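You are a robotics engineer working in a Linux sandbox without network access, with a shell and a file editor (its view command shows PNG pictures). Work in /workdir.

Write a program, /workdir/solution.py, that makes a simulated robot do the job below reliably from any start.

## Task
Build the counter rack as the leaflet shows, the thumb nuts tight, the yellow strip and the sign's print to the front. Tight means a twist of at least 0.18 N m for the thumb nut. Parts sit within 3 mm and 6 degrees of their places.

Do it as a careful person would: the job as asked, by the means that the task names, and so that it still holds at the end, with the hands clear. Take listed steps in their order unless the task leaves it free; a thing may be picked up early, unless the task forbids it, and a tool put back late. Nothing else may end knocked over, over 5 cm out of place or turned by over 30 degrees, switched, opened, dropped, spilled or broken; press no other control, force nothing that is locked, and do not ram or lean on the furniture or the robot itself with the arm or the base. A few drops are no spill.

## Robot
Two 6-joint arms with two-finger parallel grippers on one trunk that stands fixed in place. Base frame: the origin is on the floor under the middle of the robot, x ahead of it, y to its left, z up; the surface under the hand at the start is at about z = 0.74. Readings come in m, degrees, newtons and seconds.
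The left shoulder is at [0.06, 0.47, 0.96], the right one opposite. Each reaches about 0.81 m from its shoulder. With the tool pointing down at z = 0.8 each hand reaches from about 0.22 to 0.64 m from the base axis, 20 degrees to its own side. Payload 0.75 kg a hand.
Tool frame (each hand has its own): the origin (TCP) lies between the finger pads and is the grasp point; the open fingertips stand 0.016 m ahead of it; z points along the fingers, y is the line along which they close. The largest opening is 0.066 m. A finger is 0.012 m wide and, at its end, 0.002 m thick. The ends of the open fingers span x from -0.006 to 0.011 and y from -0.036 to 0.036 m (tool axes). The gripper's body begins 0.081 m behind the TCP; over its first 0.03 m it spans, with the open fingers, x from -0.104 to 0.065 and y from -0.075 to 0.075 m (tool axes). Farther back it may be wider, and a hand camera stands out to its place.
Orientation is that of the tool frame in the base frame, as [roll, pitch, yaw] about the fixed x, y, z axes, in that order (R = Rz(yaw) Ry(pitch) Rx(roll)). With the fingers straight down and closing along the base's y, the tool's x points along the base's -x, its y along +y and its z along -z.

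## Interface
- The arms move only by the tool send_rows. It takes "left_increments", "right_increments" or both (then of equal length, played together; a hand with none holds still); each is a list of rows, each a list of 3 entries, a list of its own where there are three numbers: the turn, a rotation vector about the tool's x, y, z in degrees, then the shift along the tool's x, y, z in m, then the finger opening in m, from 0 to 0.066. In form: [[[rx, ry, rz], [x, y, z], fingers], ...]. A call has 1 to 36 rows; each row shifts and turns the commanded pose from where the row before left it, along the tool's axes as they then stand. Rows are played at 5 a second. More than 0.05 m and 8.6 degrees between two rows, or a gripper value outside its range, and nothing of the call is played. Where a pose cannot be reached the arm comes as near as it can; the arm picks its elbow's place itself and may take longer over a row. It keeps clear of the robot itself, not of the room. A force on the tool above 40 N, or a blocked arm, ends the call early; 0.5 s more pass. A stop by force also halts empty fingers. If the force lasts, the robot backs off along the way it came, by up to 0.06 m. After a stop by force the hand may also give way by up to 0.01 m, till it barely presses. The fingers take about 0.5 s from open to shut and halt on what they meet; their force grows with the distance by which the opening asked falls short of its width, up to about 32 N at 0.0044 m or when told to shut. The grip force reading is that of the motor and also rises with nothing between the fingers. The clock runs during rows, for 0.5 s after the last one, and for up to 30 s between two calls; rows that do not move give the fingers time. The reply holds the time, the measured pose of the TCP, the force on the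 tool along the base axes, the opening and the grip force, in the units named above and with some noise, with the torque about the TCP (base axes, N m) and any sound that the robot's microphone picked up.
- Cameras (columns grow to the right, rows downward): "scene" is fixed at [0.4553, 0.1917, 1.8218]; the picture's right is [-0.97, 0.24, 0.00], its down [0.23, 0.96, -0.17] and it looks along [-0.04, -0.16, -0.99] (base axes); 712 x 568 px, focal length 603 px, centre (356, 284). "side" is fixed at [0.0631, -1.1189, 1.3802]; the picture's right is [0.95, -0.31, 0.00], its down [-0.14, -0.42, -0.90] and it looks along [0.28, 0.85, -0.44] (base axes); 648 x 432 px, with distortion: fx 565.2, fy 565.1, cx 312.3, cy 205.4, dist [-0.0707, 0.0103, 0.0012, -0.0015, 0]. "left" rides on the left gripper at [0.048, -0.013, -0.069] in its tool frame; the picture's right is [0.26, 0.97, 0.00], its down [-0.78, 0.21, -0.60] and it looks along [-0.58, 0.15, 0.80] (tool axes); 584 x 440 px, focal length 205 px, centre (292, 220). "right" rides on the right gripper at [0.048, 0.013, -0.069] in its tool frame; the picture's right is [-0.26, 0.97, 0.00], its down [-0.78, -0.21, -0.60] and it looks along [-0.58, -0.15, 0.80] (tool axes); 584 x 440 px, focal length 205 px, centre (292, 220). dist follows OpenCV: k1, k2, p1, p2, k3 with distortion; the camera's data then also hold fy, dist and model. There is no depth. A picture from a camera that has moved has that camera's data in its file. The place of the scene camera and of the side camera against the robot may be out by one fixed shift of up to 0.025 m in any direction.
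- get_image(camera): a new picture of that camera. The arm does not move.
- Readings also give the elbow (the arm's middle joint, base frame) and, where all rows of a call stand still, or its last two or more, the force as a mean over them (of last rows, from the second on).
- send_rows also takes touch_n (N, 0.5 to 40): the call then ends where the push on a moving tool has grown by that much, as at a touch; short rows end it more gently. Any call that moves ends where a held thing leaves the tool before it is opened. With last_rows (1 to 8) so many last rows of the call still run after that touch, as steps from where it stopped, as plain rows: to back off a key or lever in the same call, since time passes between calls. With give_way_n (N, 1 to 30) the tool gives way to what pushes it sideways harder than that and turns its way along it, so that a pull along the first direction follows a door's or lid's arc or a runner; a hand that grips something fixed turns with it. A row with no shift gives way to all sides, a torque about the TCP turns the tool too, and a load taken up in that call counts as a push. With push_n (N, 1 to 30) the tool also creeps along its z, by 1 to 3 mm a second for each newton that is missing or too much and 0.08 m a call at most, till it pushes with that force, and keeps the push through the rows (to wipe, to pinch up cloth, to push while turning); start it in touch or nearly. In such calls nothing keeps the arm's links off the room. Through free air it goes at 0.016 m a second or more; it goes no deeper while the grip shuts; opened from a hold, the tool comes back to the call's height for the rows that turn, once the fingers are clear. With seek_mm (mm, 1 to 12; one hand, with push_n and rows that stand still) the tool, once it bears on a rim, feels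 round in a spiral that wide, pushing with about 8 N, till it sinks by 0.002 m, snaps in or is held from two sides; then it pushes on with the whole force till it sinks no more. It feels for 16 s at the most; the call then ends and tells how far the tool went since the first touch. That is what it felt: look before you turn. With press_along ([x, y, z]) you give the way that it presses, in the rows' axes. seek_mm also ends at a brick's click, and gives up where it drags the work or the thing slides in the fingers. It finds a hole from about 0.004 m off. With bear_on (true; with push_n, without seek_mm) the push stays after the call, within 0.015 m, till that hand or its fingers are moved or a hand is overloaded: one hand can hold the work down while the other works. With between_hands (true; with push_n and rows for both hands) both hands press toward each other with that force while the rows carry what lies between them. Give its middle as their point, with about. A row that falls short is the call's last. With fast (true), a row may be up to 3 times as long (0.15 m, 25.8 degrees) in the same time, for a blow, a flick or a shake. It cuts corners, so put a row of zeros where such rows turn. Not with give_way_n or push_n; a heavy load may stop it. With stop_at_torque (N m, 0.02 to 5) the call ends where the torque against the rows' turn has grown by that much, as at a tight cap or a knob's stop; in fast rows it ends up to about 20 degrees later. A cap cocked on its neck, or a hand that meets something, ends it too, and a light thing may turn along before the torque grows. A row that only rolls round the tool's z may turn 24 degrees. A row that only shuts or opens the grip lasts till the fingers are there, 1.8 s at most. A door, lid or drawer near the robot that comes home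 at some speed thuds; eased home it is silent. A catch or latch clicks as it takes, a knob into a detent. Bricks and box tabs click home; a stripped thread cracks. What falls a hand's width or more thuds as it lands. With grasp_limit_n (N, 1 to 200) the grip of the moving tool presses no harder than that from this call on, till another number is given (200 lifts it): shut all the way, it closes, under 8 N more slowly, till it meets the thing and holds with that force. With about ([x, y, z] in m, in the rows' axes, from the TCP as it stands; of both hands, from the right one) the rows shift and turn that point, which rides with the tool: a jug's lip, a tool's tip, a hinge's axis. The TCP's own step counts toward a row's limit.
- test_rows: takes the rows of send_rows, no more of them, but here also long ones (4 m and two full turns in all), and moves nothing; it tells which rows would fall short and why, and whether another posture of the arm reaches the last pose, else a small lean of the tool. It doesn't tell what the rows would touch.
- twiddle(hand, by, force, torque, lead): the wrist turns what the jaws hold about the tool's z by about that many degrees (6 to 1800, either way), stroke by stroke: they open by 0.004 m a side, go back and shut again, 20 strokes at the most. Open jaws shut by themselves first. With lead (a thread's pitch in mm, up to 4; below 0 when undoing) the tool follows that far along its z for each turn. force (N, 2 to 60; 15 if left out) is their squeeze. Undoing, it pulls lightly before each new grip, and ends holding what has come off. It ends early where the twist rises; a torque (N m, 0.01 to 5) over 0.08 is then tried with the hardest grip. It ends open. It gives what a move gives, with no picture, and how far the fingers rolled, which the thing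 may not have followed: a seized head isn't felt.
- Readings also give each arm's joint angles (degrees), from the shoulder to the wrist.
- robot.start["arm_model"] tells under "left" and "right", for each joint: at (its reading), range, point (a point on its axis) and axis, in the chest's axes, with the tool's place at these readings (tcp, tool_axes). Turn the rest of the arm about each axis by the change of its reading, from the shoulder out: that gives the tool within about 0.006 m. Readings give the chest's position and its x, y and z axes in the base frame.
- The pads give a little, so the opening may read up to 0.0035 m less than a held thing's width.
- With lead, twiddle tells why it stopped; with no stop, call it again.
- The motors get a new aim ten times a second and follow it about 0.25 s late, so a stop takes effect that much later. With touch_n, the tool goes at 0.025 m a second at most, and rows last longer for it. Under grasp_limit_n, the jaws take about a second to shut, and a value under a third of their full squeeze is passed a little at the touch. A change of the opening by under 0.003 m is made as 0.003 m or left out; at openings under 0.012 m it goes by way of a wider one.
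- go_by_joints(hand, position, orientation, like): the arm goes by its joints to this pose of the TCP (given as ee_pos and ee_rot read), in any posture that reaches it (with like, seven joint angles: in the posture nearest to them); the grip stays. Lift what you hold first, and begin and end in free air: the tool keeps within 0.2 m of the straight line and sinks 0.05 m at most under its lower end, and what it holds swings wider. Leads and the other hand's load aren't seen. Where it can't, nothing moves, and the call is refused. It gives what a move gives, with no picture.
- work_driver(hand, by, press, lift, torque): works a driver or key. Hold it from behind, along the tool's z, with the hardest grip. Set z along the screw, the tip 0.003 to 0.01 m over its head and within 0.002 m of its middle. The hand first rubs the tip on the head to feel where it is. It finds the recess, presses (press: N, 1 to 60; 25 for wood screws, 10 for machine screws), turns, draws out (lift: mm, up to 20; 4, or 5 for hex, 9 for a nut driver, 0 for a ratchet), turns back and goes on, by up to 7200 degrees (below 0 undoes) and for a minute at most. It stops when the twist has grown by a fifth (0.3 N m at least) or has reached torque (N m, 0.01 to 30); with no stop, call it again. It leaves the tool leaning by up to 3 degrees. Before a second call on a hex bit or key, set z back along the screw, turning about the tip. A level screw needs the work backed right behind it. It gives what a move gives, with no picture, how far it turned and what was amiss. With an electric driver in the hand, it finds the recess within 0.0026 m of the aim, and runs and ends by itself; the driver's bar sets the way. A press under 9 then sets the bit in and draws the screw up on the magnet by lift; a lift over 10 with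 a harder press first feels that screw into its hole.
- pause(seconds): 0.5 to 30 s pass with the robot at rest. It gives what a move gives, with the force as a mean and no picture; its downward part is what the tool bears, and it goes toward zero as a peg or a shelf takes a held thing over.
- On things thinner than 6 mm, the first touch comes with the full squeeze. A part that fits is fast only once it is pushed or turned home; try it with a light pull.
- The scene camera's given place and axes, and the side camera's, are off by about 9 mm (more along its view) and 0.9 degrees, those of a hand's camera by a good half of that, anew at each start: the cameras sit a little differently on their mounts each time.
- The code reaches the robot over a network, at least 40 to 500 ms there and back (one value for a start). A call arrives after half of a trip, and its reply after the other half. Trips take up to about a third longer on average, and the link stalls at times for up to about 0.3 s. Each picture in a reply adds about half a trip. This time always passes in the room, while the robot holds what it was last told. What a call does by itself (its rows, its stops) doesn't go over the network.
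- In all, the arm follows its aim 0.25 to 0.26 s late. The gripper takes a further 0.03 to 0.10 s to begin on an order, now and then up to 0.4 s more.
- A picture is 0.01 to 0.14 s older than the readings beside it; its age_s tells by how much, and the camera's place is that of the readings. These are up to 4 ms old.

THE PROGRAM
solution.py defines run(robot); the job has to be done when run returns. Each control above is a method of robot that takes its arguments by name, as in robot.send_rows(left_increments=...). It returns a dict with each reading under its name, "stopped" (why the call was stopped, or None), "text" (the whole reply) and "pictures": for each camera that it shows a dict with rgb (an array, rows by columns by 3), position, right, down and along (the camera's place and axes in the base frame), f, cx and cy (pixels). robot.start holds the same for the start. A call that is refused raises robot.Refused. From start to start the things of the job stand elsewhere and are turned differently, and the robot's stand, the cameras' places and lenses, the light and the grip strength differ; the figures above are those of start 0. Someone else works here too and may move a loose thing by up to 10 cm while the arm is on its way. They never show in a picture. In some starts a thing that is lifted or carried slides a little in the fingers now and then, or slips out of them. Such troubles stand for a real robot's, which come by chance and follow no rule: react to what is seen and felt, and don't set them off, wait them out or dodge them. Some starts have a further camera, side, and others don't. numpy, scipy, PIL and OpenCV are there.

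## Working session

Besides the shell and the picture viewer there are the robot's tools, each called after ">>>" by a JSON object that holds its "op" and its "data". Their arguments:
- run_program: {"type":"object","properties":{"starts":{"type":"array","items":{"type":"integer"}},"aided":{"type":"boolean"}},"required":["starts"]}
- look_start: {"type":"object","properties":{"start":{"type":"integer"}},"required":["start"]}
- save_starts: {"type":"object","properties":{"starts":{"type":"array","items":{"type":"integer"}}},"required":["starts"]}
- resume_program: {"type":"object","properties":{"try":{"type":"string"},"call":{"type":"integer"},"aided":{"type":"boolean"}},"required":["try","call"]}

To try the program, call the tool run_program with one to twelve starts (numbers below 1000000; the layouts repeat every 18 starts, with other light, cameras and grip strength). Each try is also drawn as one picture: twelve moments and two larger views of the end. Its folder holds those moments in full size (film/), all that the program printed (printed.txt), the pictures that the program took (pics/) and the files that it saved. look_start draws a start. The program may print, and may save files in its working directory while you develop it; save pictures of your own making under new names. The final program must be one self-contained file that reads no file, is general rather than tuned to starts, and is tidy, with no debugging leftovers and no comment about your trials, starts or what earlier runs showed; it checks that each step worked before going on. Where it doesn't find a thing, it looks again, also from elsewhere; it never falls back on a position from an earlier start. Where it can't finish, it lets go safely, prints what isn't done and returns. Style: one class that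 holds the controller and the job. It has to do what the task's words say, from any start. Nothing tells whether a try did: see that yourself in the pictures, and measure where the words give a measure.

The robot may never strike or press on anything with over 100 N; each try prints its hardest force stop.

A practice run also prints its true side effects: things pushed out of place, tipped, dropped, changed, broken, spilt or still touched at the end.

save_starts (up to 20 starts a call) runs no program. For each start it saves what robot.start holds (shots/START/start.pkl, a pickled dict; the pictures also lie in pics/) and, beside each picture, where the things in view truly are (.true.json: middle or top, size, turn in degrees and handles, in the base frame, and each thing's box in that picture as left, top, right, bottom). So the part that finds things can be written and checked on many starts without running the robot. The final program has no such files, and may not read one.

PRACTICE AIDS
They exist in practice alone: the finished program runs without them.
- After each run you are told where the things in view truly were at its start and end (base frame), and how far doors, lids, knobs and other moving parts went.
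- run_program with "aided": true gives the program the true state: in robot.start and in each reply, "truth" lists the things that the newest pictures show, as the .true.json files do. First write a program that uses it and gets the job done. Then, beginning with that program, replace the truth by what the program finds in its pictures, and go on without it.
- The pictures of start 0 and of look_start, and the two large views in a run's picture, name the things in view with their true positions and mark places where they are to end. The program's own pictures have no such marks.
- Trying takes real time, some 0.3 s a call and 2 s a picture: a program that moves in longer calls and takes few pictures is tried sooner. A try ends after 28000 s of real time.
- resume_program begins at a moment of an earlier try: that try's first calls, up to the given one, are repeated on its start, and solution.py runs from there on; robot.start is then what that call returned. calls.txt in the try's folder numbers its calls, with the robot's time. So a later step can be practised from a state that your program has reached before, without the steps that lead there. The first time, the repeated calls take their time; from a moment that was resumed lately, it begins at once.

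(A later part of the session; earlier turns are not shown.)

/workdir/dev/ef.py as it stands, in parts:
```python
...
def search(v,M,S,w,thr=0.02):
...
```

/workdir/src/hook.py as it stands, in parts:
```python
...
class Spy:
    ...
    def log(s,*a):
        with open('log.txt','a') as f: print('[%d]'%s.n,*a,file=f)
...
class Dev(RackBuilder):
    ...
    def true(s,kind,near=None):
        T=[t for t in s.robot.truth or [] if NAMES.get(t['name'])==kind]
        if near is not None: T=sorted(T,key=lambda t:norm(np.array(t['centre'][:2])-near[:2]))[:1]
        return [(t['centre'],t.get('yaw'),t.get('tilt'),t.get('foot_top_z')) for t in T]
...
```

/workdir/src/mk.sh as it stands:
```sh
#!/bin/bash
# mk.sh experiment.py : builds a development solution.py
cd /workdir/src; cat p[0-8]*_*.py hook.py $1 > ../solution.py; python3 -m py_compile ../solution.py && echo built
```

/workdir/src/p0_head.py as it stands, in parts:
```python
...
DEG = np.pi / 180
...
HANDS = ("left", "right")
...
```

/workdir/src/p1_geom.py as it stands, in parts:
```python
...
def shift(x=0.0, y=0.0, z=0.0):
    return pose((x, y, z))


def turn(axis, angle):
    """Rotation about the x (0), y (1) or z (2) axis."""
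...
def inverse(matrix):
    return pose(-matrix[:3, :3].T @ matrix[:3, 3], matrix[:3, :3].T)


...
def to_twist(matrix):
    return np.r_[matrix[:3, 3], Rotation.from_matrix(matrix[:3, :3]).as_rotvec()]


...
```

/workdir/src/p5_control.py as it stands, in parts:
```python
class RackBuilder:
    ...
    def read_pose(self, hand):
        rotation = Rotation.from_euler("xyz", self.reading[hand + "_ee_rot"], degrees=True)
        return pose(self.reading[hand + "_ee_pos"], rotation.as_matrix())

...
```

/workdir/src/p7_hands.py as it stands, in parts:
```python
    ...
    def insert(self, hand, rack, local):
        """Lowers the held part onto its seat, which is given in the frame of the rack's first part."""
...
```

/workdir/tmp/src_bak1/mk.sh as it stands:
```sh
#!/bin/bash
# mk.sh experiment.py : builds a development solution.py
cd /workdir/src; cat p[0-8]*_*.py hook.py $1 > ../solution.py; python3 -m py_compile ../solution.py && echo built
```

>>> {"op": "run_program", "data": {"starts": [4,2,11,10], "aided": true}}

```text
start 4: the program ran to its end; ended at 360 s after 151 calls; force stops 0; side effects: cr guard is still touched; picture: runs/022_start4/film.png
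truly, at the start (base frame, m): rack base middle [0.355, 0.11, 0.759], turned -88.0 degrees; top pan middle [0.331, 0.383, 0.751], turned -93.0 degrees; rack post middle [0.433, -0.121, 0.819], turned -90.0 degrees; rack post middle [0.433, -0.177, 0.819], turned -90.0 degrees; rack post middle [0.433, -0.233, 0.819], turned -90.0 degrees; rack post middle [0.433, -0.289, 0.819], turned -90.0 degrees; wire guard middle [0.488, 0.434, 0.779], turned -100.0 degrees; price sign middle [0.54, 0.425, 0.787], turned -100.0 degrees; thumb nut middle [0.357, -0.111, 0.765], turned 81.0 degrees; thumb nut middle [0.365, -0.184, 0.765], turned 111.0 degrees; thumb nut middle [0.348, -0.233, 0.765], turned 90.0 degrees; thumb nut middle [0.348, -0.289, 0.765], turned 90.0 degrees; post board middle [0.388, -0.205, 0.752], turned -90.0 degrees; sign board middle [0.513, 0.43, 0.757], turned -100.0 degrees; counter rack leaflet middle [0.698, 0.08, 0.873], turned -90.0 degrees
truly, at the end (base frame, m): rack base middle [0.335, 0.085, 0.759], turned -89.0 degrees; top pan middle [0.331, 0.383, 0.751], turned -93.0 degrees; rack post middle [0.433, -0.121, 0.819], turned -90.0 degrees; rack post middle [0.433, -0.177, 0.819], turned -90.0 degrees; rack post middle [0.433, -0.233, 0.819], turned -90.0 degrees; rack post middle [0.433, -0.289, 0.819], turned -90.0 degrees; wire guard middle [0.296, 0.68, 1.008], turned 0.0 degrees; price sign middle [0.54, 0.425, 0.787], turned -101.0 degrees; thumb nut middle [0.396, -0.561, 0.755], turned -98.0 degrees; thumb nut middle [0.365, -0.184, 0.765], turned 111.0 degrees; thumb nut middle [0.348, -0.233, 0.765], turned 90.0 degrees; thumb nut middle [0.348, -0.289, 0.765], turned 90.0 degrees; sign board middle [0.512, 0.43, 0.757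], turned -101.0 degrees
the guard: stopped in row 26 (right hand): the arm was blocked (arm near the robot's body); the commanded pose is now the measured one
the guard: the right arm fell short on its way
the guard: the right arm fell short on its way
the guard: the right arm fell short on its way
the guard: the right arm fell short on its way
clearing the hands: there is no room to put the guard down
clearing the hands: there is no room to put the guard down
f experiment(s): s.build()
                       ~~~~~~~^^
  File "solution.py", line 1992, in build
    self.attempt("clearing the hands", self.withdraw)
    ~~~~~~~~~~~~^^^^^^^^^^^^^^^^^^^^^^^^^^^^^^^^^^^^^
  File "solution.py", line 2086, in attempt
    ok=super().attempt(name,wrapped); s.checkpoint(name.replace(' ','')); s.dump(); return ok
  File "solution.py", line 1969, in attempt
    self.recover()
    ~~~~~~~~~~~~^^
  File "solution.py", line 2089, in recover
    if s.faults>s.max_faults: raise KeyboardInterrupt
                              ^^^^^^^^^^^^^^^^^^^^^^^
KeyboardInterrupt

real 511 cpu 50 calls 151

start 2: the program ran to its end; ended at 510 s after 198 calls; force stops 0; side effects: none; picture: runs/022_start2/film.png
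truly, at the start (base frame, m): rack base middle [0.468, 0.025, 0.759], turned 90.0 degrees; top pan middle [0.458, 0.314, 0.751], turned -104.0 degrees; rack post middle [0.582, -0.176, 0.819], turned -90.0 degrees; rack post middle [0.582, -0.232, 0.819], turned -90.0 degrees; rack post middle [0.582, -0.287, 0.819], turned -90.0 degrees; rack post middle [0.581, -0.343, 0.819], turned -90.0 degrees; wire guard middle [0.619, 0.36, 0.779], turned -94.0 degrees; price sign middle [0.672, 0.356, 0.787], turned -94.0 degrees; thumb nut middle [0.515, -0.172, 0.765], turned 161.0 degrees; thumb nut middle [0.497, -0.231, 0.765], turned 90.0 degrees; thumb nut middle [0.504, -0.28, 0.765], turned -108.0 degrees; thumb nut middle [0.503, -0.358, 0.765], turned -37.0 degrees
truly, at the end (base frame, m): rack base middle [0.537, 0.037, 0.759], turned -141.0 degrees; top pan middle [0.439, 0.371, 0.751], turned -104.0 degrees; rack post middle [0.582, -0.175, 0.819], turned -90.0 degrees; rack post middle [0.582, -0.231, 0.819], turned -90.0 degrees; rack post middle [0.582, -0.287, 0.819], turned -90.0 degrees; rack post middle [0.581, -0.343, 0.819], turned -90.0 degrees; wire guard middle [0.619, 0.36, 0.779], turned -94.0 degrees; price sign middle [0.672, 0.356, 0.787], turned -94.0 degrees; thumb nut middle [0.4, -0.274, 0.755], turned 12.0 degrees; thumb nut middle [0.497, -0.231, 0.765], turned 90.0 degrees; thumb nut middle [0.504, -0.28, 0.765], turned -108.0 degrees; thumb nut middle [0.503, -0.358, 0.765], turned -37.0 degrees
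the base: the base isn't where it was
the base: the base isn't where it was
the base: the base isn't where it was
the base: the base isn't where it was
the base: the base isn't where it was
Not done: the base, the guard, post 1, post 2, post 3, post 4, the top pan, nut 1, nut 2, nut 3, nut 4, the sign
real 636 cpu 66 calls 198

start 11: the program ran to its end; ended at 597 s after 233 calls; force stops 0; side effects: cr guard is still touched; picture: runs/022_start11/film.png
truly, at the start (base frame, m): rack base middle [0.427, 0.042, 0.759], turned -81.0 degrees; top pan middle [0.43, 0.382, 0.751], turned -90.0 degrees; rack post middle [0.533, -0.171, 0.819], turned -90.0 degrees; rack post middle [0.533, -0.227, 0.819], turned -90.0 degrees; rack post middle [0.533, -0.283, 0.819], turned -90.0 degrees; rack post middle [0.533, -0.339, 0.819], turned -90.0 degrees; wire guard middle [0.569, 0.359, 0.779], turned -86.0 degrees; price sign middle [0.622, 0.363, 0.787], turned -86.0 degrees; thumb nut middle [0.465, -0.094, 0.755], turned -103.0 degrees; thumb nut middle [0.456, -0.203, 0.765], turned -153.0 degrees; thumb nut middle [0.446, -0.271, 0.765], turned -99.0 degrees; thumb nut middle [0.45, -0.352, 0.765], turned 78.0 degrees; post board middle [0.488, -0.255, 0.752], turned -90.0 degrees; sign board middle [0.594, 0.361, 0.757], turned -86.0 degrees; counter rack leaflet middle [0.798, 0.03, 0.873], turned -90.0 degrees
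truly, at the end (base frame, m): rack base middle [0.409, 0.02, 0.759], turned -89.0 degrees; top pan middle [0.43, 0.382, 0.751], turned -90.0 degrees; rack post middle [0.533, -0.171, 0.819], turned -90.0 degrees; rack post middle [0.533, -0.227, 0.819], turned -90.0 degrees; rack post middle [0.533, -0.283, 0.819], turned -90.0 degrees; rack post middle [0.533, -0.339, 0.819], turned -90.0 degrees; wire guard middle [0.305, 0.673, 1.019], turned 0.0 degrees; price sign middle [0.622, 0.364, 0.787], turned -86.0 degrees; thumb nut middle [0.491, -0.425, 0.755], turned 176.0 degrees; thumb nut middle [0.456, -0.203, 0.765], turned -153.0 degrees; thumb nut middle [0.446, -0.271, 0.765], turned -99.0 degrees; thumb nut middle [0.45, -0.352, 0.765], turned 78.0 degrees
the guard: the right arm fell short on its way
the guard: the right arm fell short on its way
the guard: the right arm fell short on its way
the guard: the right arm fell short on its way
the guard: the right arm fell short on its way
clearing the hands: there is no room to put the guard down
clearing the hands: there is no room to put the guard down
f experiment(s): s.build()
                       ~~~~~~~^^
  File "solution.py", line 1992, in build
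    self.attempt("clearing the hands", self.withdraw)
    ~~~~~~~~~~~~^^^^^^^^^^^^^^^^^^^^^^^^^^^^^^^^^^^^^
  File "solution.py", line 2086, in attempt
    ok=super().attempt(name,wrapped); s.checkpoint(name.replace(' ','')); s.dump(); return ok
  File "solution.py", line 1969, in attempt
    self.recover()
    ~~~~~~~~~~~~^^
  File "solution.py", line 2089, in recover
    if s.faults>s.max_faults: raise KeyboardInterrupt
                              ^^^^^^^^^^^^^^^^^^^^^^^
KeyboardInterrupt

real 733 cpu 80 calls 233

start 10: the program ran to its end; ended at 493 s after 201 calls; force stops 0; side effects: none; picture: runs/022_start10/film.png
truly, at the start (base frame, m): rack base middle [0.538, 0.08, 0.759], turned -90.0 degrees; top pan middle [0.454, 0.426, 0.751], turned -85.0 degrees; rack post middle [0.583, -0.121, 0.819], turned -90.0 degrees; rack post middle [0.583, -0.177, 0.819], turned -90.0 degrees; rack post middle [0.583, -0.233, 0.819], turned -90.0 degrees; rack post middle [0.583, -0.289, 0.819], turned -90.0 degrees; wire guard middle [0.605, 0.385, 0.779], turned -91.0 degrees; price sign middle [0.658, 0.384, 0.787], turned -91.0 degrees; thumb nut middle [0.509, -0.125, 0.765], turned -80.0 degrees; thumb nut middle [0.498, -0.177, 0.765], turned 90.0 degrees; thumb nut middle [0.498, -0.233, 0.765], turned 90.0 degrees; thumb nut middle [0.498, -0.289, 0.765], turned 90.0 degrees
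truly, at the end (base frame, m): rack base middle [0.438, 0.049, 0.759], turned -71.0 degrees; top pan middle [0.454, 0.426, 0.751], turned -85.0 degrees; rack post middle [0.583, -0.121, 0.819], turned -90.0 degrees; rack post middle [0.583, -0.177, 0.819], turned -90.0 degrees; rack post middle [0.583, -0.233, 0.819], turned -90.0 degrees; rack post middle [0.583, -0.289, 0.819], turned -90.0 degrees; wire guard middle [0.605, 0.385, 0.779], turned -91.0 degrees; price sign middle [0.658, 0.384, 0.787], turned -91.0 degrees; thumb nut middle [0.376, -0.566, 0.755], turned 100.0 degrees; thumb nut middle [0.498, -0.177, 0.765], turned 90.0 degrees; thumb nut middle [0.498, -0.233, 0.765], turned 90.0 degrees; thumb nut middle [0.549, -0.293, 0.765], turned 88.0 degrees
sorting the nuts: a nut isn't where it was
the base: the base isn't where it was
the base: the base isn't where it was
the base: the base isn't where it was
the base: the base isn't where it was
the base: the base isn't where it was
Not done: the base, the guard, post 1, post 2, post 3, post 4, the top pan, nut 1, nut 2, nut 3, nut 4, the sign
real 606 cpu 61 calls 201
```

```bash
cd /workdir/runs; cut -c1-230 022_start10/log.txt | head -90
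```

```text
[0] ===== finding the parts t 0 cpu 1
[5] SURVEY edge 0.316 leaflet [0.74  0.084] [('base', [-13, -1, 0, -1]), ('pan', [-7, 3, 0, -1]), ('post board', [0.523, -0.206, 0.752]), ('sign board', [0.621, 0.382, 0.757]), ('nut', [-12, -3, 0]), ('nut', [-11, -3, 0]), ('nut',
[24]   fit None base 367 0.96 strain 2.3 [ 0.  -0.   9.9 -0.5 -0.3 -0. ] sd [0.5 0.8 2.1]
[25] SURVEY edge 0.332 leaflet [0.752 0.102] [('base', [2, 12, 0, 1]), ('pan', [-1, 13, 0, 0]), ('post board', [0.546, -0.193, 0.752]), ('sign board', [0.629, 0.398, 0.757]), ('nut', [10, 9, 0]), ('nut', [9, 9, 0]), ('nut', [8, 9,
[25] CHECKPOINT findingtheparts
[25] ===== sorting the nuts t 70.1 cpu 15
[29] nut examined False [-41, 13, 0] tilt 0 [([0.549, -0.293, 0.765], 88.0, 0, [0.75, 0.781])]
[29] FAULT a nut isn't where it was ['sort_nuts', 'examine_nut', 'call', 'examine_nut']
[35] SURVEY edge 0.332 leaflet [0.752 0.102] [('base', [2, 12, 0, 1]), ('pan', [-1, 13, 0, 0]), ('post board', [0.546, -0.193, 0.752]), ('sign board', [0.629, 0.398, 0.757]), ('nut', [9, 9, 0]), ('nut', [8, 9, 0]), ('nut', [7, 10,
[39] nut examined True [9, 12, -1] tilt 0 [([0.498, -0.233, 0.765], 90.0, 0, [0.75, 0.781])]
[43] nut examined True [8, 12, -1] tilt 0 [([0.498, -0.177, 0.765], 90.0, 0, [0.75, 0.781])]
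[47] nut examined True [7, 13, -2] tilt 0 [([0.509, -0.125, 0.765], -80.0, 0, [0.75, 0.781])]
[47] PICK nut right cost 1.4 lean 10 10 [  41.   54.   57.   -9.   63. -120.] [-15.  27. 113.  -0.  50.  -0.] to [ 0.392 -0.56   0.74 ]
[49]   fit right nut 26 0.81 strain 0.9 [-0.5 -2.6 -0.8  0.   0.   0. ] sd [0.3 0.2 0.9]
[50] settle right True 0 [ 0.3  0.5 -0.3] -> [ 0.3  0.5 -0.3] [ 0.2 -0.1 -0.1]
[54]   fit right nut 20 0.91 strain 0.8 [ 0.3 -0.6  0.5 -1.4 -1.1 -0.2] sd [0.3 0.5 0.9]
[54]   held [-0.  -0.2 -0.1 -1.6  1.  -0.2] open 0.0263 [([0.51, -0.126, 0.783], -79.0, 1, [0.767, 0.799])]
[56]   fit right nut 22 1.0 strain 0.8 [-0.6  0.3 -0.  -0.1  0.1 -0. ] sd [0.3 0.4 0.7]
[65] nut examined True [17, 6, -3] tilt 0 [([0.376, -0.566, 0.755], 100.0, 0, [0.74, 0.771])]
[69] nut examined True [10, 12, -2] tilt 0 [([0.549, -0.293, 0.765], 88.0, 0, [0.75, 0.781])]
[69] CHECKPOINT sortingthenuts
[69] ===== the base t 170.9 cpu 36
[71]   fit left base 295 0.91 strain 1.1 [-0.1  0.6  0.3  0.3  0.2  0. ] sd [0.1 0.1 0.1]
[71]   fit left base 253 0.81 strain 0.9 [ 0.1 -0.5  0.4 -0.3 -0.2  0. ] sd [0.1 0.1 0.1]
[71] PINS 14 14 [((-0.095, 0.048), 180, 28, [6, 2]), ((0.095, -0.048), 90, 24, [16, 2])]
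[73]   fit left base 130 0.98 strain 0.9 [-0.9 -1.3 -0.8 -0.3  0.1  0.1] sd [0.1 0.1 0.3]
[75] settle left True 1 [-1.   1.1 -2.4] -> [-0.2  0.6 -0.8] [ 0.1 -0.3 -0. ]
[78]   fit right base 147 0.99 strain 1.0 [ 1.   2.3  0.3  0.1 -0.3 -0.2] sd [0.1 0.1 0.4]
[79] settle right True 0 [-0.7  0.3 -0.6] -> [-0.7  0.3 -0.6] [-0.2 -0.1  0.2]
[89] SLID 13 True [0.406 0.061] -90
[91]   fit left base 29 0.11 strain 3.1 [  5.3 -18.3  -0.2   0.   -0.1  -0.5] sd [0.7 0.5 0.7]
[91]   fit left base 19 0.06 strain 0.5 [ 0.3 -1.4 -0.9  0.  -0.1 -0. ] sd [0.7 1.2 1. ]
[91] FAULT the base isn't where it was ['place_base', 'examine']
[97] SURVEY edge 0.332 leaflet [0.752 0.102] [('base', [2, 12, 0, 1]), ('pan', [-1, 13, 0, 0]), ('post board', [0.546, -0.193, 0.752]), ('sign board', [0.629, 0.398, 0.757]), ('nut', [9, 12, -1]), ('nut', [8, 12, -1]), ('nut', [17
[99]   fit left base 289 0.94 strain 0.9 [ 0.3  0.2  0.4  0.3  0.2 -0.1] sd [0.1 0.1 0.1]
[99]   fit left base 253 0.83 strain 0.8 [-0.3 -0.2  0.5 -0.2 -0.1 -0.1] sd [0.1 0.1 0.2]
[99] PINS 13 13 [((-0.095, 0.048), 180, 29, [2, 2]), ((0.095, -0.048), 90, 28, [14, 2])]
[101]   fit left base 128 0.98 strain 0.6 [-1.2 -1.1 -0.8 -0.2  0.   0.1] sd [0.1 0.1 0.3]
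[102] settle left True 0 [-0.2  0.4 -1.1] -> [-0.2  0.4 -1.1] [0.  0.2 0.4]
[105]   fit right base 146 0.99 strain 0.6 [ 1.1  2.3  0.3 -0.  -0.2 -0.2] sd [0.1 0.1 0.4]
[107] settle right True 1 [-2.1  1.3 -0.7] -> [-0.  -0.1 -0.3] [-0.  -0.2  0. ]
[117] SLID 12 True [0.406 0.061] -90
[119]   fit left base 41 0.15 strain 4.7 [-15.7  -9.1   7.1   0.2  -0.7   0.9] sd [0.3 0.5 0.6]
[119]   fit left base 48 0.17 strain 3.6 [17.8  8.8  3.2  0.   0.2 -0.7] sd [0.3 0.7 0.7]
[119] FAULT the base isn't where it was ['place_base', 'examine']
[125] SURVEY edge 0.332 leaflet [0.752 0.102] [('base', [2, 11, 0, 0]), ('pan', [-1, 13, 0, 0]), ('post board', [0.546, -0.193, 0.752]), ('sign board', [0.629, 0.398, 0.757]), ('nut', [9, 12, -1]), ('nut', [8, 12, -1]), ('nut', [1
[127]   fit left base 282 0.92 strain 0.9 [ 0.8  0.1  0.4  0.3  0.1 -0.1] sd [0.1 0.1 0.1]
[127]   fit left base 234 0.77 strain 0.8 [-0.8  0.   0.5 -0.2 -0.1 -0. ] sd [0.1 0.1 0.2]
[127] PINS 13 13 [((-0.095, 0.048), 135, 29, [2, 2]), ((0.095, -0.048), 135, 25, [12, 2])]
[129]   fit left base 139 0.92 strain 1.1 [-1.5 -1.5 -0.5 -0.4 -0.   0. ] sd [0.1 0.1 0.2]
[130] settle left True 0 [-0.3  0.2 -1.6] -> [-0.3  0.2 -1.6] [ 0.   0.1 -0. ]
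[133]   fit right base 122 0.9 strain 0.5 [ 0.9  2.9  0.1  0.1 -0.   0. ] sd [0.2 0.2 0.4]
[134] settle right True 0 [-1.1  0.  -0.6] -> [-1.1  0.  -0.6] [-0.  -0.1  0.2]
[144] SLID 12 True [0.406 0.061] -90
[146]   fit left base 35 0.11 strain 2.5 [-11.1   8.   -2.1  -0.    0.3   1.7] sd [0.3 0.6 0.6]
[146]   fit left base 35 0.12 strain 2.5 [12.1 -7.6 -1.6  0.  -0.3  1.5] sd [0.3 0.6 0.6]
[146] FAULT the base isn't where it was ['place_base', 'examine']
[152] SURVEY edge 0.332 leaflet [0.752 0.102] [('base', [3, 10, 0, 1]), ('pan', [-1, 13, 0, 0]), ('post board', [0.546, -0.193, 0.752]), ('sign board', [0.629, 0.398, 0.757]), ('nut', [9, 12, -1]), ('nut', [8, 12, -1]), ('nut', [1
[154]   fit left base 262 0.86 strain 0.8 [ 1.  -0.6  0.6  0.2  0.1 -0. ] sd [0.1 0.1 0.2]
[154]   fit left base 220 0.74 strain 0.7 [-1.   0.8  0.9 -0.1 -0.1 -0. ] sd [0.1 0.1 0.2]
[154] PINS 12 12 [((-0.095, 0.048), -135, 29, [2, 2]), ((0.095, -0.048), 135, 29, [8, 2])]
[156]   fit left base 132 0.93 strain 0.8 [-1.6 -1.1 -0.9 -0.1  0.2  0. ] sd [0.1 0.2 0.4]
[157] settle left True 0 [-0.6  0.2 -1.1] -> [-0.6  0.2 -1.1] [-0.1  0.   0.1]
[160]   fit right base 119 0.91 strain 0.5 [ 1.2  3.1  0.   0.  -0.1  0.1] sd [0.2 0.2 0.4]
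[161] settle right True 0 [-1.2  0.6 -0.1] -> [-1.2  0.6 -0.1] [ 0.1  0.  -0.1]
[171] SLID 11 True [0.406 0.061] -90
[173]   fit left base 50 0.15 strain 5.8 [-2.8 35.3  2.7  0.2 -0.1 -0.7] sd [0.3 0.7 0.6]
[173]   fit left base 54 0.17 strain 6.0 [  3.2 -35.3   4.6  -0.4   0.5  -0.3] sd [0.3 0.7 0.8]
[173] FAULT the base isn't where it was ['place_base', 'examine']
[179] SURVEY edge 0.332 leaflet [0.752 0.102] [('base', [3, 11, 0, 1]), ('pan', [-1, 13, 0, 0]), ('post board', [0.546, -0.193, 0.752]), ('sign board', [0.629, 0.398, 0.757]), ('nut', [9, 12, -1]), ('nut', [8, 12, -1]), ('nut', [1
[181]   fit left base 270 0.91 strain 1.3 [ 1.4 -0.6  0.2  0.3  0.3  0.1] sd [0.1 0.1 0.2]
[181]   fit left base 221 0.77 strain 1.0 [-1.3  0.5  0.1 -0.3 -0.1 -0. ] sd [0.1 0.1 0.2]
[181] PINS 10 10 [((-0.095, 0.048), 180, 29, [2, 2]), ((0.095, -0.048), 180, 29, [4, 2])]
[183]   fit left base 152 0.96 strain 1.1 [-1.7 -1.2 -0.5 -0.2 -0.3 -0.2] sd [0.2 0.2 0.4]
[184] settle left True 0 [ 0.1  1.1 -1.9] -> [ 0.1  1.1 -1.9] [0.1 0.1 0.2]
[187]   fit right base 87 0.89 strain 0.7 [0.3 3.4 0.9 0.1 0.1 0.1] sd [0.9 0.4 0.6]
[188] settle right True 0 [-1.2  0.8 -1.3] -> [-1.2  0.8 -1.3] [ 0.1  0.1 -0.1]
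[198] SLID 9 True [0.406 0.061] -90
[200]   fit left base 22 0.07 strain 2.5 [ 0.2  5.7  1.2  0.1 -0.   4.5] sd [1.6 1.2 1.5]
[200]   fit left base 36 0.12 strain 2.4 [ 5.5 -2.1  3.3  0.1  0.2  3.1] sd [1.1 1.1 1. ]
[200] FAULT the base isn't where it was ['place_base', 'examine']
[200] CHECKPOINT thebase
[200] ===== clearing the hands t 487.9 cpu 61
[201] CHECKPOINT clearingthehands
```

```bash
cd /workdir/runs; cat > /workdir/tmp/calls.py <<'E'
import sys; sys.path.insert(0,'/workdir/src')
from lib import *
run,a,b=sys.argv[1],int(sys.argv[2]),int(sys.argv[3])
for n,name,kw,r in pickle.load(open(f'/workdir/runs/{run}/calls.pkl','rb')):
    if a<=n<=b and name!='get_image':
        print(n,name[:4],*['%s %d p%s F%s o%.1f'%(h[0].upper(),len(kw.get(h+'_increments',[])),np.round(np.array(r[h+'_ee_pos'])*1e3).astype(int),np.round(r[h+'_wrist_force']).astype(int),r[h+'_opening']*1e3) for h in HANDS if h+'_increments' in kw or kw.get('hand')==h],(r.get('stopped') or '')[:100],*[k[:40]+':'+str(r[k])[:150] for k in r if 'reach' in k or 'sound' in k])
E
python3 ../tmp/calls.py 022_start10 72 89; python3 - <<'E'
import json
print([ (t['name'],t.get('mass'),t.keys()) for t in json.load(open('/workdir/shots/10/pics/000_scene.true.json'))['things']][:1])
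E
grep -E "SLID|PINS" 022_start{2,4,11}/log.txt | cut -c1-200
```

```text
72 send L 10 p[586 171 846] F[-19  10  -1] o0.0 
74 send L 6 p[587 171 801] F[ 4 -3  2] o0.0 
75 send L 10 p[588 170 802] F[0 0 3] o0.0 
76 send L 5 p[588 170 787] F[ 3 -2  3] o0.0 
77 send R 31 p[492 -24 842] F[-15 -16   0] o0.0 
79 send R 6 p[491 -24 797] F[2 3 4] o0.0 
80 send R 5 p[491 -24 780] F[1 2 3] o0.0 
81 send L 19 p[455 138 791] F[11 -9 -4] o0.0 R 19 p[360 -54 787] F[10 14 -5] o0.0 
82 send L 3 p[454 139 789] F[11 -9 -2] o0.0 R 3 p[358 -54 786] F[10 13 -5] o0.0 
83 send L 3 p[452 140 789] F[-4  2 -3] o0.0 R 3 p[357 -52 787] F[ 6  8 -4] o0.0 
84 send L 3 p[452 139 789] F[ 2 -2 -1] o0.0 
85 send R 3 p[357 -51 787] F[ 3  4 -1] o0.0 
86 send L 7 p[453 140 842] F[-1  0 -5] o0.0 
87 send R 7 p[357 -52 838] F[ 0 -1 -6] o0.0 
88 send R 22 p[ 284 -676 1048] F[ 8 -7  2] o0.0 
89 send L 19 p[ 310  680 1050] F[8 6 3] o0.0 
[('rack base', None, dict_keys(['name', 'centre', 'size', 'yaw', 'tilt', 'foot_top_z', 'box']))]
022_start2/log.txt:[63] PINS 24 40 [((0.095, -0.048), -90, 29, [2, 2]), ((-0.095, 0.048), 135, 29, [2, 18])]
022_start2/log.txt:[81] SLID 39 True [0.406 0.017] -169
022_start2/log.txt:[91] PINS 17 40 [((0.095, -0.048), -90, 29, [2, 2]), ((-0.095, 0.048), 0, 14, [22, 18])]
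022_start2/log.txt:[108] SLID 39 True [0.466 0.024] 166
022_start2/log.txt:[110] PINS 17 25 [((-0.095, -0.048), -135, 28, [22, 2]), ((0.095, 0.048), 90, 12, [2, 2])]
022_start2/log.txt:[129] SLID 24 True [0.466 0.033] -107
022_start2/log.txt:[139] PINS 25 25 [((-0.095, -0.048), -135, 28, [20, 2]), ((0.095, 0.048), 135, 9, [2, 2])]
022_start2/log.txt:[157] SLID 24 True [0.416 0.005] -90
022_start2/log.txt:[167] PINS 23 23 [((-0.095, -0.048), 180, 28, [16, 2]), ((0.095, 0.048), 135, 9, [2, 2])]
022_start2/log.txt:[185] SLID 22 True [0.416 0.005] -90
022_start2/log.txt:[195] PINS 21 21 [((-0.095, -0.048), 180, 28, [12, 2]), ((0.095, 0.048), 0, 15, [2, 2])]
022_start4/log.txt:[61] PINS 6 6 [((-0.095, 0.048), 180, 29, [2, 2]), ((0.095, -0.048), 180, 29, [2, 2])]
022_start4/log.txt:[78] SLID 5 True [0.327 0.075] -90
022_start4/log.txt:[80] PINS 5 5 [((-0.095, 0.048), 180, 29, [2, 2]), ((0.095, -0.048), 180, 29, [2, 2])]
022_start4/log.txt:[98] SLID 4 True [0.327 0.075] -90
022_start11/log.txt:[103] PINS 7 7 [((-0.095, 0.048), 180, 29, [2, 2]), ((0.095, -0.048), 180, 29, [2, 2])]
022_start11/log.txt:[121] SLID 6 True [0.395 0.019] -90
022_start11/log.txt:[123] PINS 4 4 [((-0.095, 0.048), 180, 29, [2, 2]), ((0.095, -0.048), 180, 29, [2, 2])]
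022_start11/log.txt:[141] SLID 3 True [0.395 0.019] -90
022_start11/log.txt:[143] PINS 4 4 [((-0.095, 0.048), 180, 29, [2, 2]), ((0.095, -0.048), 180, 29, [2, 2])]
022_start11/log.txt:[161] SLID 3 True [0.395 0.019] -90
022_start11/log.txt:[163] PINS 4 4 [((-0.095, 0.048), 180, 29, [2, 2]), ((0.095, -0.048), 180, 29, [2, 2])]
022_start11/log.txt:[180] SLID 3 True [0.395 0.019] -90
```

View /workdir/runs/022_start10/film.png

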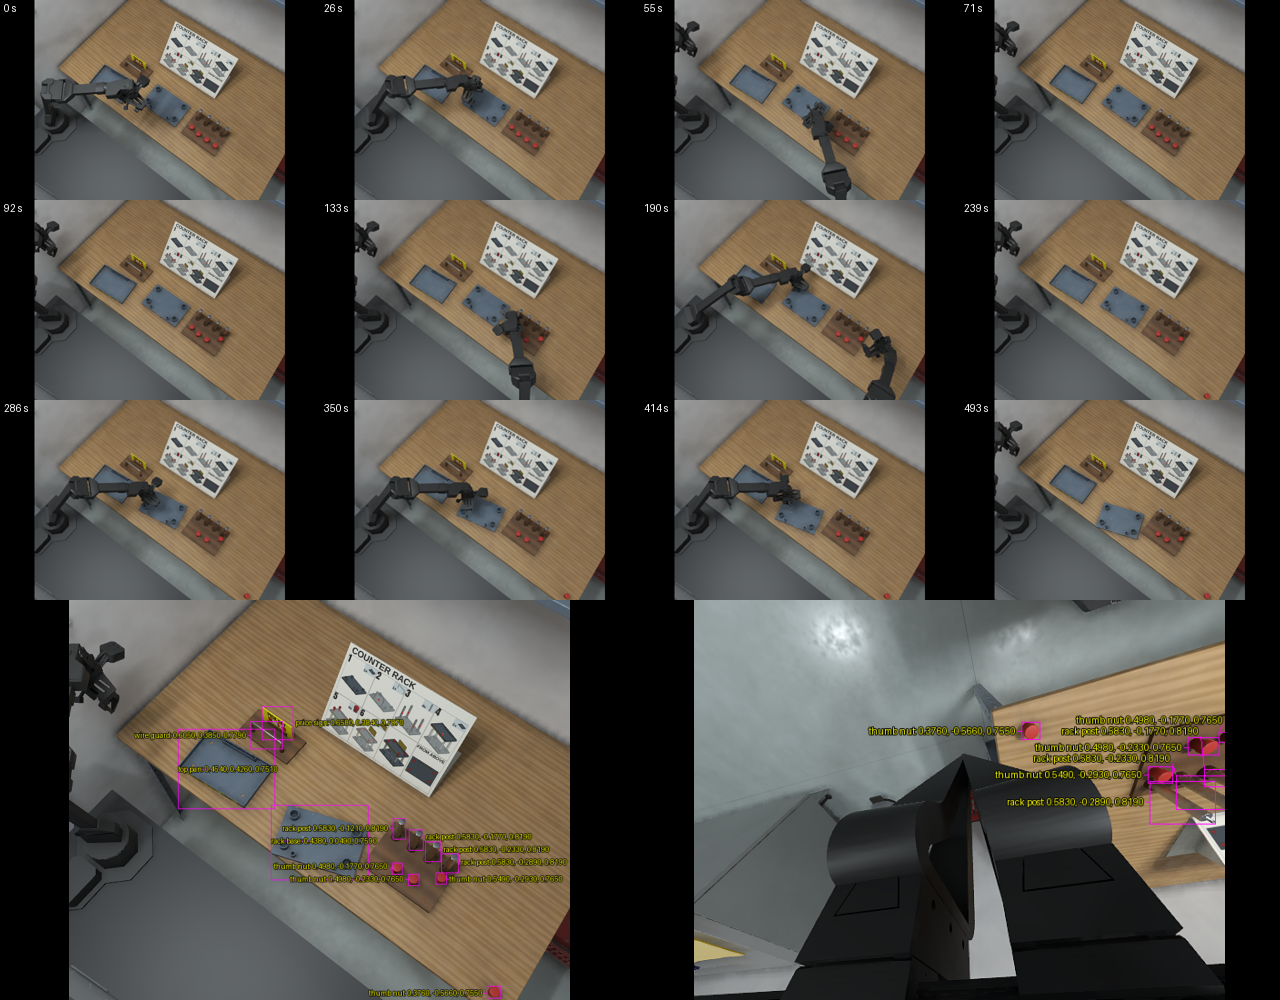

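```bash
cd /workdir/runs; grep -h -E "EXTRA|STOP|REFUSED" 022_start{4,11}/log.txt | cut -c1-420 | head -5; for r in 4 11; do n=$(grep -m1 -E "EXTRA|STOP" 022_start$r/log.txt | sed 's/\[\([0-9]*\)\].*/\1/'); python3 ../tmp/calls.py 022_start$r $n $n; done; grep -h -E "nut examined|PICK|held" 022_start11/log.txt | cut -c1-180; grep -h -E "SURVEY" 022_start{2,4,11}/log.txt | cut -c1-120 | head -20; ls 022_start4/pics | tail -8
```

```text
[110] STOP send_rows stopped in row 26 (right hand): the arm was blocked (arm near the robot's body); the commanded pose is now the measured one
[110] EXTRA send_rows {'right hand out of reach, approached as far as the arm can': "row 26 (row 26: the arm would meet the robot's body; short by 0.015 m and 1.0 degrees)"}
[120] EXTRA send_rows {'right hand out of reach, approached as far as the arm can': "row 26 (row 26: the arm would meet the robot's body; short by 0.023 m and 1.0 degrees)"}
[128] EXTRA send_rows {'right hand out of reach, approached as far as the arm can': "row 26 (row 26: the arm would meet the robot's body; short by 0.023 m and 1.0 degrees)"}
[136] EXTRA send_rows {'right hand out of reach, approached as far as the arm can': "row 26 (row 26: the arm would meet the robot's body; short by 0.022 m and 1.0 degrees)"}
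110 send R 29 p[164  37 900] F[ 0  3 -6] o66.0 stopped in row 26 (right hand): the arm was blocked (arm near the robot's body); the commanded pose  right hand out of reach, approached as f:row 26 (row 26: the arm would meet the robot's body; short by 0.015 m and 1.0 degrees)
192 send R 29 p[281 -93 858] F[1 3 3] o65.8  right hand out of reach, approached as f:row 25 (row 25: the arm would meet the robot's body; short by 0.026 m and 5.0 degrees)
[29] nut examined True [-7, 4, -1] tilt 0 [([0.45, -0.352, 0.765], 78.0, 0, [0.75, 0.781])]
[33] nut examined True [-8, 4, -1] tilt 0 [([0.446, -0.271, 0.765], -99.0, 0, [0.75, 0.781])]
[37] nut examined True [-7, 4, -3] tilt 0 [([0.456, -0.203, 0.765], -153.0, 0, [0.75, 0.781])]
[41] nut examined True [-8, 4, 0] tilt 180 [([0.465, -0.094, 0.755], -103.0, 180, [0.74, 0.771])]
[41] PICK nut right cost 0.4 lean 0 0 [ 44.  53.  60.  -0.  66. -60.] [-16.  21. 124.   0.  35.  -1.] to [ 0.382  -0.56    0.7705]
[49]   held [-0.7 -0.6 -1.1 -0.4 -0.8  0.3] open 0.0196 [([0.468, -0.091, 0.777], -101.0, 179, [0.761, 0.793])]
[60] nut examined True [-5, 5, 0] tilt 180 [([0.392, -0.565, 0.755], 141.0, 180, [0.74, 0.771])]
[60] PICK nut right cost 3.9 lean 40 50 [-17.  46.  88.   2.  87.   2.] [  8.  58.  68. -52.  73. 124.] to [ 0.582  -0.5448  0.7536]
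[69]   held [ 1.   0.2  0.3  1.4  1.8 -0.2] open 0.0196 [([0.391, -0.566, 0.772], 141.0, 180, [0.756, 0.787])]
[80] nut examined True [-5, 6, -1] tilt 93 [([0.589, -0.567, 0.754], 9.0, 94, [0.734, 0.774])]
[80] PICK nut right cost 4.1 lean 38 55 [-24.  65.  48.  34.  85.  57.] [  -3.   68.   49.   24.  114. -154.] to [ 0.482 -0.42   0.74 ]
[90]   held [ 1.  -0.1 -2.4  1.4 -2.2 -0.6] open 0.0263 [([0.586, -0.566, 0.772], 10.0, 94, [0.753, 0.792])]
[101] nut examined True [-6, 5, -2] tilt 0 [([0.491, -0.425, 0.755], 176.0, 0, [0.74, 0.771])]
[184] PICK guard left cost 0.1 lean 0 0 [-13.  42.  74.   0.  64.  73.] [-59.  44.  69.   0.  67.  30.] to [0.3312 0.0208 0.7563]
[191]   held [ 0.8  0.1 -1.  -0.2 -0.2 -0.5] open 0.005 [([0.569, 0.36, 0.82], -86.0, 0, [0.791, 0.849])]
[5] SURVEY edge 0.336 leaflet [0.76  0.054] [('base', [5, 11, 0, 0]), ('pan', [6, 12, 0, 0]), ('post board', [0.543, -0.
[25] SURVEY edge 0.328 leaflet [0.744 0.04 ] [('base', [-4, -4, 0, 1]), ('pan', [-6, -3, 0, 0]), ('post board', [0.536, 
[89] SURVEY edge 0.328 leaflet [0.744 0.04 ] [('base', [-4, -4, 0, 0]), ('pan', [-6, -3, 0, 1]), ('post board', [0.536, 
[137] SURVEY edge 0.328 leaflet [0.744 0.04 ] [('base', [-3, -4, 0, 1]), ('pan', [-6, -3, 0, 1]), ('post board', [0.536,
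[165] SURVEY edge 0.328 leaflet [0.744 0.04 ] [('base', [-4, -3, 0, 0]), ('pan', [-6, -3, 0, 1]), ('post board', [0.536,
[193] SURVEY edge 0.328 leaflet [0.744 0.04 ] [('base', [-4, -4, 0, 1]), ('pan', [-6, -3, 0, 1]), ('post board', [0.536,
[5] SURVEY edge 0.14 leaflet [0.572 0.098] [('base', [-26, 19, 0, -1]), ('pan', [-24, 19, 0, 0]), ('post board', [0.359,
[25] SURVEY edge 0.176 leaflet [0.592 0.08 ] [('base', [-5, 0, 0, -1]), ('pan', [-4, 0, 0, 0]), ('post board', [0.382, -
[119] SURVEY edge 0.176 leaflet [0.592 0.08 ] [('base', [-5, 0, 0, -1]), ('pan', [-4, 0, 0, 0]), ('post board', [0.382, 
[127] SURVEY edge 0.176 leaflet [0.592 0.08 ] [('base', [-5, 0, 0, -1]), ('pan', [-4, 0, 0, 0]), ('post board', [0.382, 
[135] SURVEY edge 0.176 leaflet [0.592 0.08 ] [('base', [-5, 0, 0, -1]), ('pan', [-4, 0, 0, 0]), ('post board', [0.382, 
[143] SURVEY edge 0.176 leaflet [0.592 0.08 ] [('base', [-5, 0, 0, -1]), ('pan', [-4, 0, 0, 0]), ('post board', [0.382, 
[151] SURVEY edge 0.176 leaflet [0.592 0.08 ] [('base', [-5, 0, 0, -1]), ('pan', [-4, 0, 0, 0]), ('post board', [0.382, 
[5] SURVEY edge 0.276 leaflet [0.692 0.054] [('base', [0, 10, 0, 1]), ('pan', [-7, 12, 0, 1]), ('post board', [0.492, -0
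[25] SURVEY edge 0.272 leaflet [0.688 0.038] [('base', [-9, 2, 0, 0]), ('pan', [-8, 4, 0, -1]), ('post board', [0.477, -
[201] SURVEY edge 0.272 leaflet [0.688 0.038] [('base', [-9, 3, 0, 0]), ('pan', [-8, 4, 0, -1]), ('post board', [0.477, 
[209] SURVEY edge 0.272 leaflet [0.688 0.038] [('base', [-9, 3, 0, 0]), ('pan', [-7, 4, 0, -1]), ('post board', [0.477, 
[217] SURVEY edge 0.272 leaflet [0.688 0.038] [('base', [-9, 3, 0, 0]), ('pan', [-7, 4, 0, -1]), ('post board', [0.477, 
[225] SURVEY edge 0.272 leaflet [0.688 0.038] [('base', [-9, 3, 0, 0]), ('pan', [-8, 4, 0, -1]), ('post board', [0.477, 
[233] SURVEY edge 0.272 leaflet [0.688 0.038] [('base', [-9, 3, 0, 0]), ('pan', [-8, 5, 0, -1]), ('post board', [0.477, 
156_scene.json
156_scene.png
165_scene.json
165_scene.png
174_scene.json
174_scene.png
183_scene.json
183_scene.png
```

View /workdir/start0/pics/000_side.png

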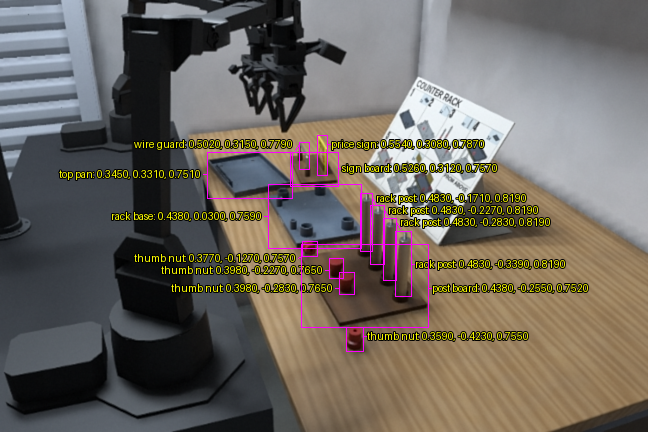

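```bash
cd /workdir/src; cat > x9.py <<'E'
import re
def experiment(s):
    h='right'; cur=s.read_pose(h); first=True
    def row(a,b):
        t=to_twist(inverse(a)@b); return [(t[3:]/DEG).round(2).tolist(),t[:3].round(4).tolist(),0.066]
    for y in (0.0,-0.15,-0.7):
        for name,R in (('yaw180',turn(2,np.pi)@turn(0,np.pi)),('yaw0',turn(0,np.pi)),('yaw90',turn(2,np.pi/2)@turn(0,np.pi))):
            out=[]
            for z in (0.70,0.74,0.78,0.82,0.84,0.86,0.88,0.92,1.0):
                P=[shift(.40,y,1.0)@R]+[shift(x,y,z)@R for x in np.arange(.40,0.05,-.01)]
                rows=[row(a,b) for a,b in zip([cur]+P,P)]
                r=s.robot.r.test_rows(right_increments=rows[:36]); t=r['text']
                if first: s.log(t[:600]); first=False
                m=re.search(r"row (\d+): the arm would meet the robot's body",t); m2=re.search(r"row (\d+): ([^;]*)",t)
                out.append((z,round(.40-.01*(int(m.group(1))-2),2) if m else (m2 and (round(.40-.01*(int(m2.group(1))-2),2),m2.group(2)[:20]))))
            s.log(y,name,out)
E
./mk.sh x9.py
```

```text
built
```

>>> {"op": "run_program", "data": {"starts": [4], "aided": true}}

```text
start 4: the program ran to its end; ended at 4 s after 81 calls; force stops 0; side effects: none; picture: runs/023_start4/film.png
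truly, at the start (base frame, m): rack base middle [0.355, 0.11, 0.759], turned -88.0 degrees; top pan middle [0.331, 0.383, 0.751], turned -93.0 degrees; rack post middle [0.433, -0.121, 0.819], turned -90.0 degrees; rack post middle [0.433, -0.177, 0.819], turned -90.0 degrees; rack post middle [0.433, -0.233, 0.819], turned -90.0 degrees; rack post middle [0.433, -0.289, 0.819], turned -90.0 degrees; wire guard middle [0.488, 0.434, 0.779], turned -100.0 degrees; price sign middle [0.54, 0.425, 0.787], turned -100.0 degrees; thumb nut middle [0.357, -0.111, 0.765], turned 81.0 degrees; thumb nut middle [0.365, -0.184, 0.765], turned 111.0 degrees; thumb nut middle [0.348, -0.233, 0.765], turned 90.0 degrees; thumb nut middle [0.348, -0.289, 0.765], turned 90.0 degrees; post board middle [0.388, -0.205, 0.752], turned -90.0 degrees; sign board middle [0.513, 0.43, 0.757], turned -100.0 degrees; counter rack leaflet middle [0.698, 0.08, 0.873], turned -90.0 degrees
truly, at the end (base frame, m): rack base middle [0.355, 0.11, 0.759], turned -88.0 degrees; top pan middle [0.331, 0.383, 0.751], turned -93.0 degrees; rack post middle [0.433, -0.121, 0.819], turned -90.0 degrees; rack post middle [0.433, -0.177, 0.819], turned -90.0 degrees; rack post middle [0.433, -0.233, 0.819], turned -90.0 degrees; rack post middle [0.433, -0.289, 0.819], turned -90.0 degrees; wire guard middle [0.488, 0.434, 0.779], turned -100.0 degrees; price sign middle [0.54, 0.425, 0.787], turned -100.0 degrees; thumb nut middle [0.357, -0.111, 0.765], turned 81.0 degrees; thumb nut middle [0.365, -0.184, 0.765], turned 111.0 degrees; thumb nut middle [0.348, -0.233, 0.765], turned 90.0 degrees; thumb nut middle [0.348, -0.289, 0.765], turned 90.0 degrees; post board middle [0.388, -0.205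, 0.752], turned -90.0 degrees; sign board middle [0.513, 0.43, 0.757], turned -100.0 degrees; counter rack leaflet middle [0.698, 0.08, 0.873], turned -90.0 degrees
real 35 cpu 1 calls 0
```

```bash
cd /workdir/runs; cut -c1-500 023_start4/log.txt
```

```text
[0] right hand would fall short: row 1, 2, 19, 20, 21, 22, 23, 24, 25, 26, 27, 28, 29, 30, 31, 32, 33, 34, 35, 36 (row 1: the arm is stretched; short by 0.024 m and 0.0 degrees; no clear posture reaches the last pose from here)
[0] 0.0 yaw180 [(0.7, (0.41, 'the arm is stretched')), (0.74, (0.41, 'the arm is stretched')), (0.78, (0.41, 'the arm is stretched')), (0.82, (0.41, 'the arm is stretched')), (0.84, (0.41, 'the arm is stretched')), (0.86, (0.41, 'the arm is stretched')), (0.88, (0.41, 'the arm is stretched')), (0.92, (0.41, 'the arm is stretched')), (1.0, (0.41, 'the arm is stretched'))]
[0] 0.0 yaw0 [(0.7, (0.41, 'the arm is stretched')), (0.74, (0.41, 'the arm is stretched')), (0.78, (0.41, 'the arm is stretched')), (0.82, (0.41, 'the arm is stretched')), (0.84, (0.41, 'the arm is stretched')), (0.86, (0.41, 'the arm is stretched')), (0.88, (0.41, 'the arm is stretched')), (0.92, (0.41, 'the arm is stretched')), (1.0, (0.41, 'the arm is stretched'))]
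[0] 0.0 yaw90 [(0.7, (0.41, 'the arm is stretched')), (0.74, (0.41, 'the arm is stretched')), (0.78, (0.41, 'the arm is stretched')), (0.82, (0.41, 'the arm is stretched')), (0.84, (0.41, 'the arm is stretched')), (0.86, (0.41, 'the arm is stretched')), (0.88, (0.41, 'the arm is stretched')), (0.92, (0.41, 'the arm is stretched')), (1.0, (0.41, 'the arm is stretched'))]
[0] -0.15 yaw180 [(0.7, 0.23), (0.74, 0.23), (0.78, 0.2), (0.82, 0.18), (0.84, 0.18), (0.86, None), (0.88, None), (0.92, None), (1.0, None)]
[0] -0.15 yaw0 [(0.7, 0.28), (0.74, 0.21), (0.78, 0.19), (0.82, 0.18), (0.84, 0.17), (0.86, None), (0.88, None), (0.92, None), (1.0, None)]
[0] -0.15 yaw90 [(0.7, 0.24), (0.74, 0.24), (0.78, 0.23), (0.82, 0.21), (0.84, 0.2), (0.86, (0.07, 'joint 6 at its end (')), (0.88, (0.07, 'joint 6 at its end (')), (0.92, (0.08, 'joint 6 at its end (')), (1.0, (0.08, 'joint 6 at its end ('))]
[0] -0.7 yaw180 [(0.7, None), (0.74, None), (0.78, None), (0.82, None), (0.84, None), (0.86, None), (0.88, None), (0.92, None), (1.0, None)]
[0] -0.7 yaw0 [(0.7, (0.41, 'joint 6 at its end (')), (0.74, (0.41, 'joint 6 at its end (')), (0.78, (0.41, 'joint 6 at its end (')), (0.82, (0.41, 'joint 6 at its end (')), (0.84, (0.41, 'joint 6 at its end (')), (0.86, (0.41, 'joint 6 at its end (')), (0.88, (0.41, 'joint 6 at its end (')), (0.92, (0.41, 'joint 6 at its end (')), (1.0, (0.41, 'joint 6 at its end ('))]
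[0] -0.7 yaw90 [(0.7, None), (0.74, None), (0.78, None), (0.82, None), (0.84, None), (0.86, None), (0.88, None), (0.92, None), (1.0, None)]
```

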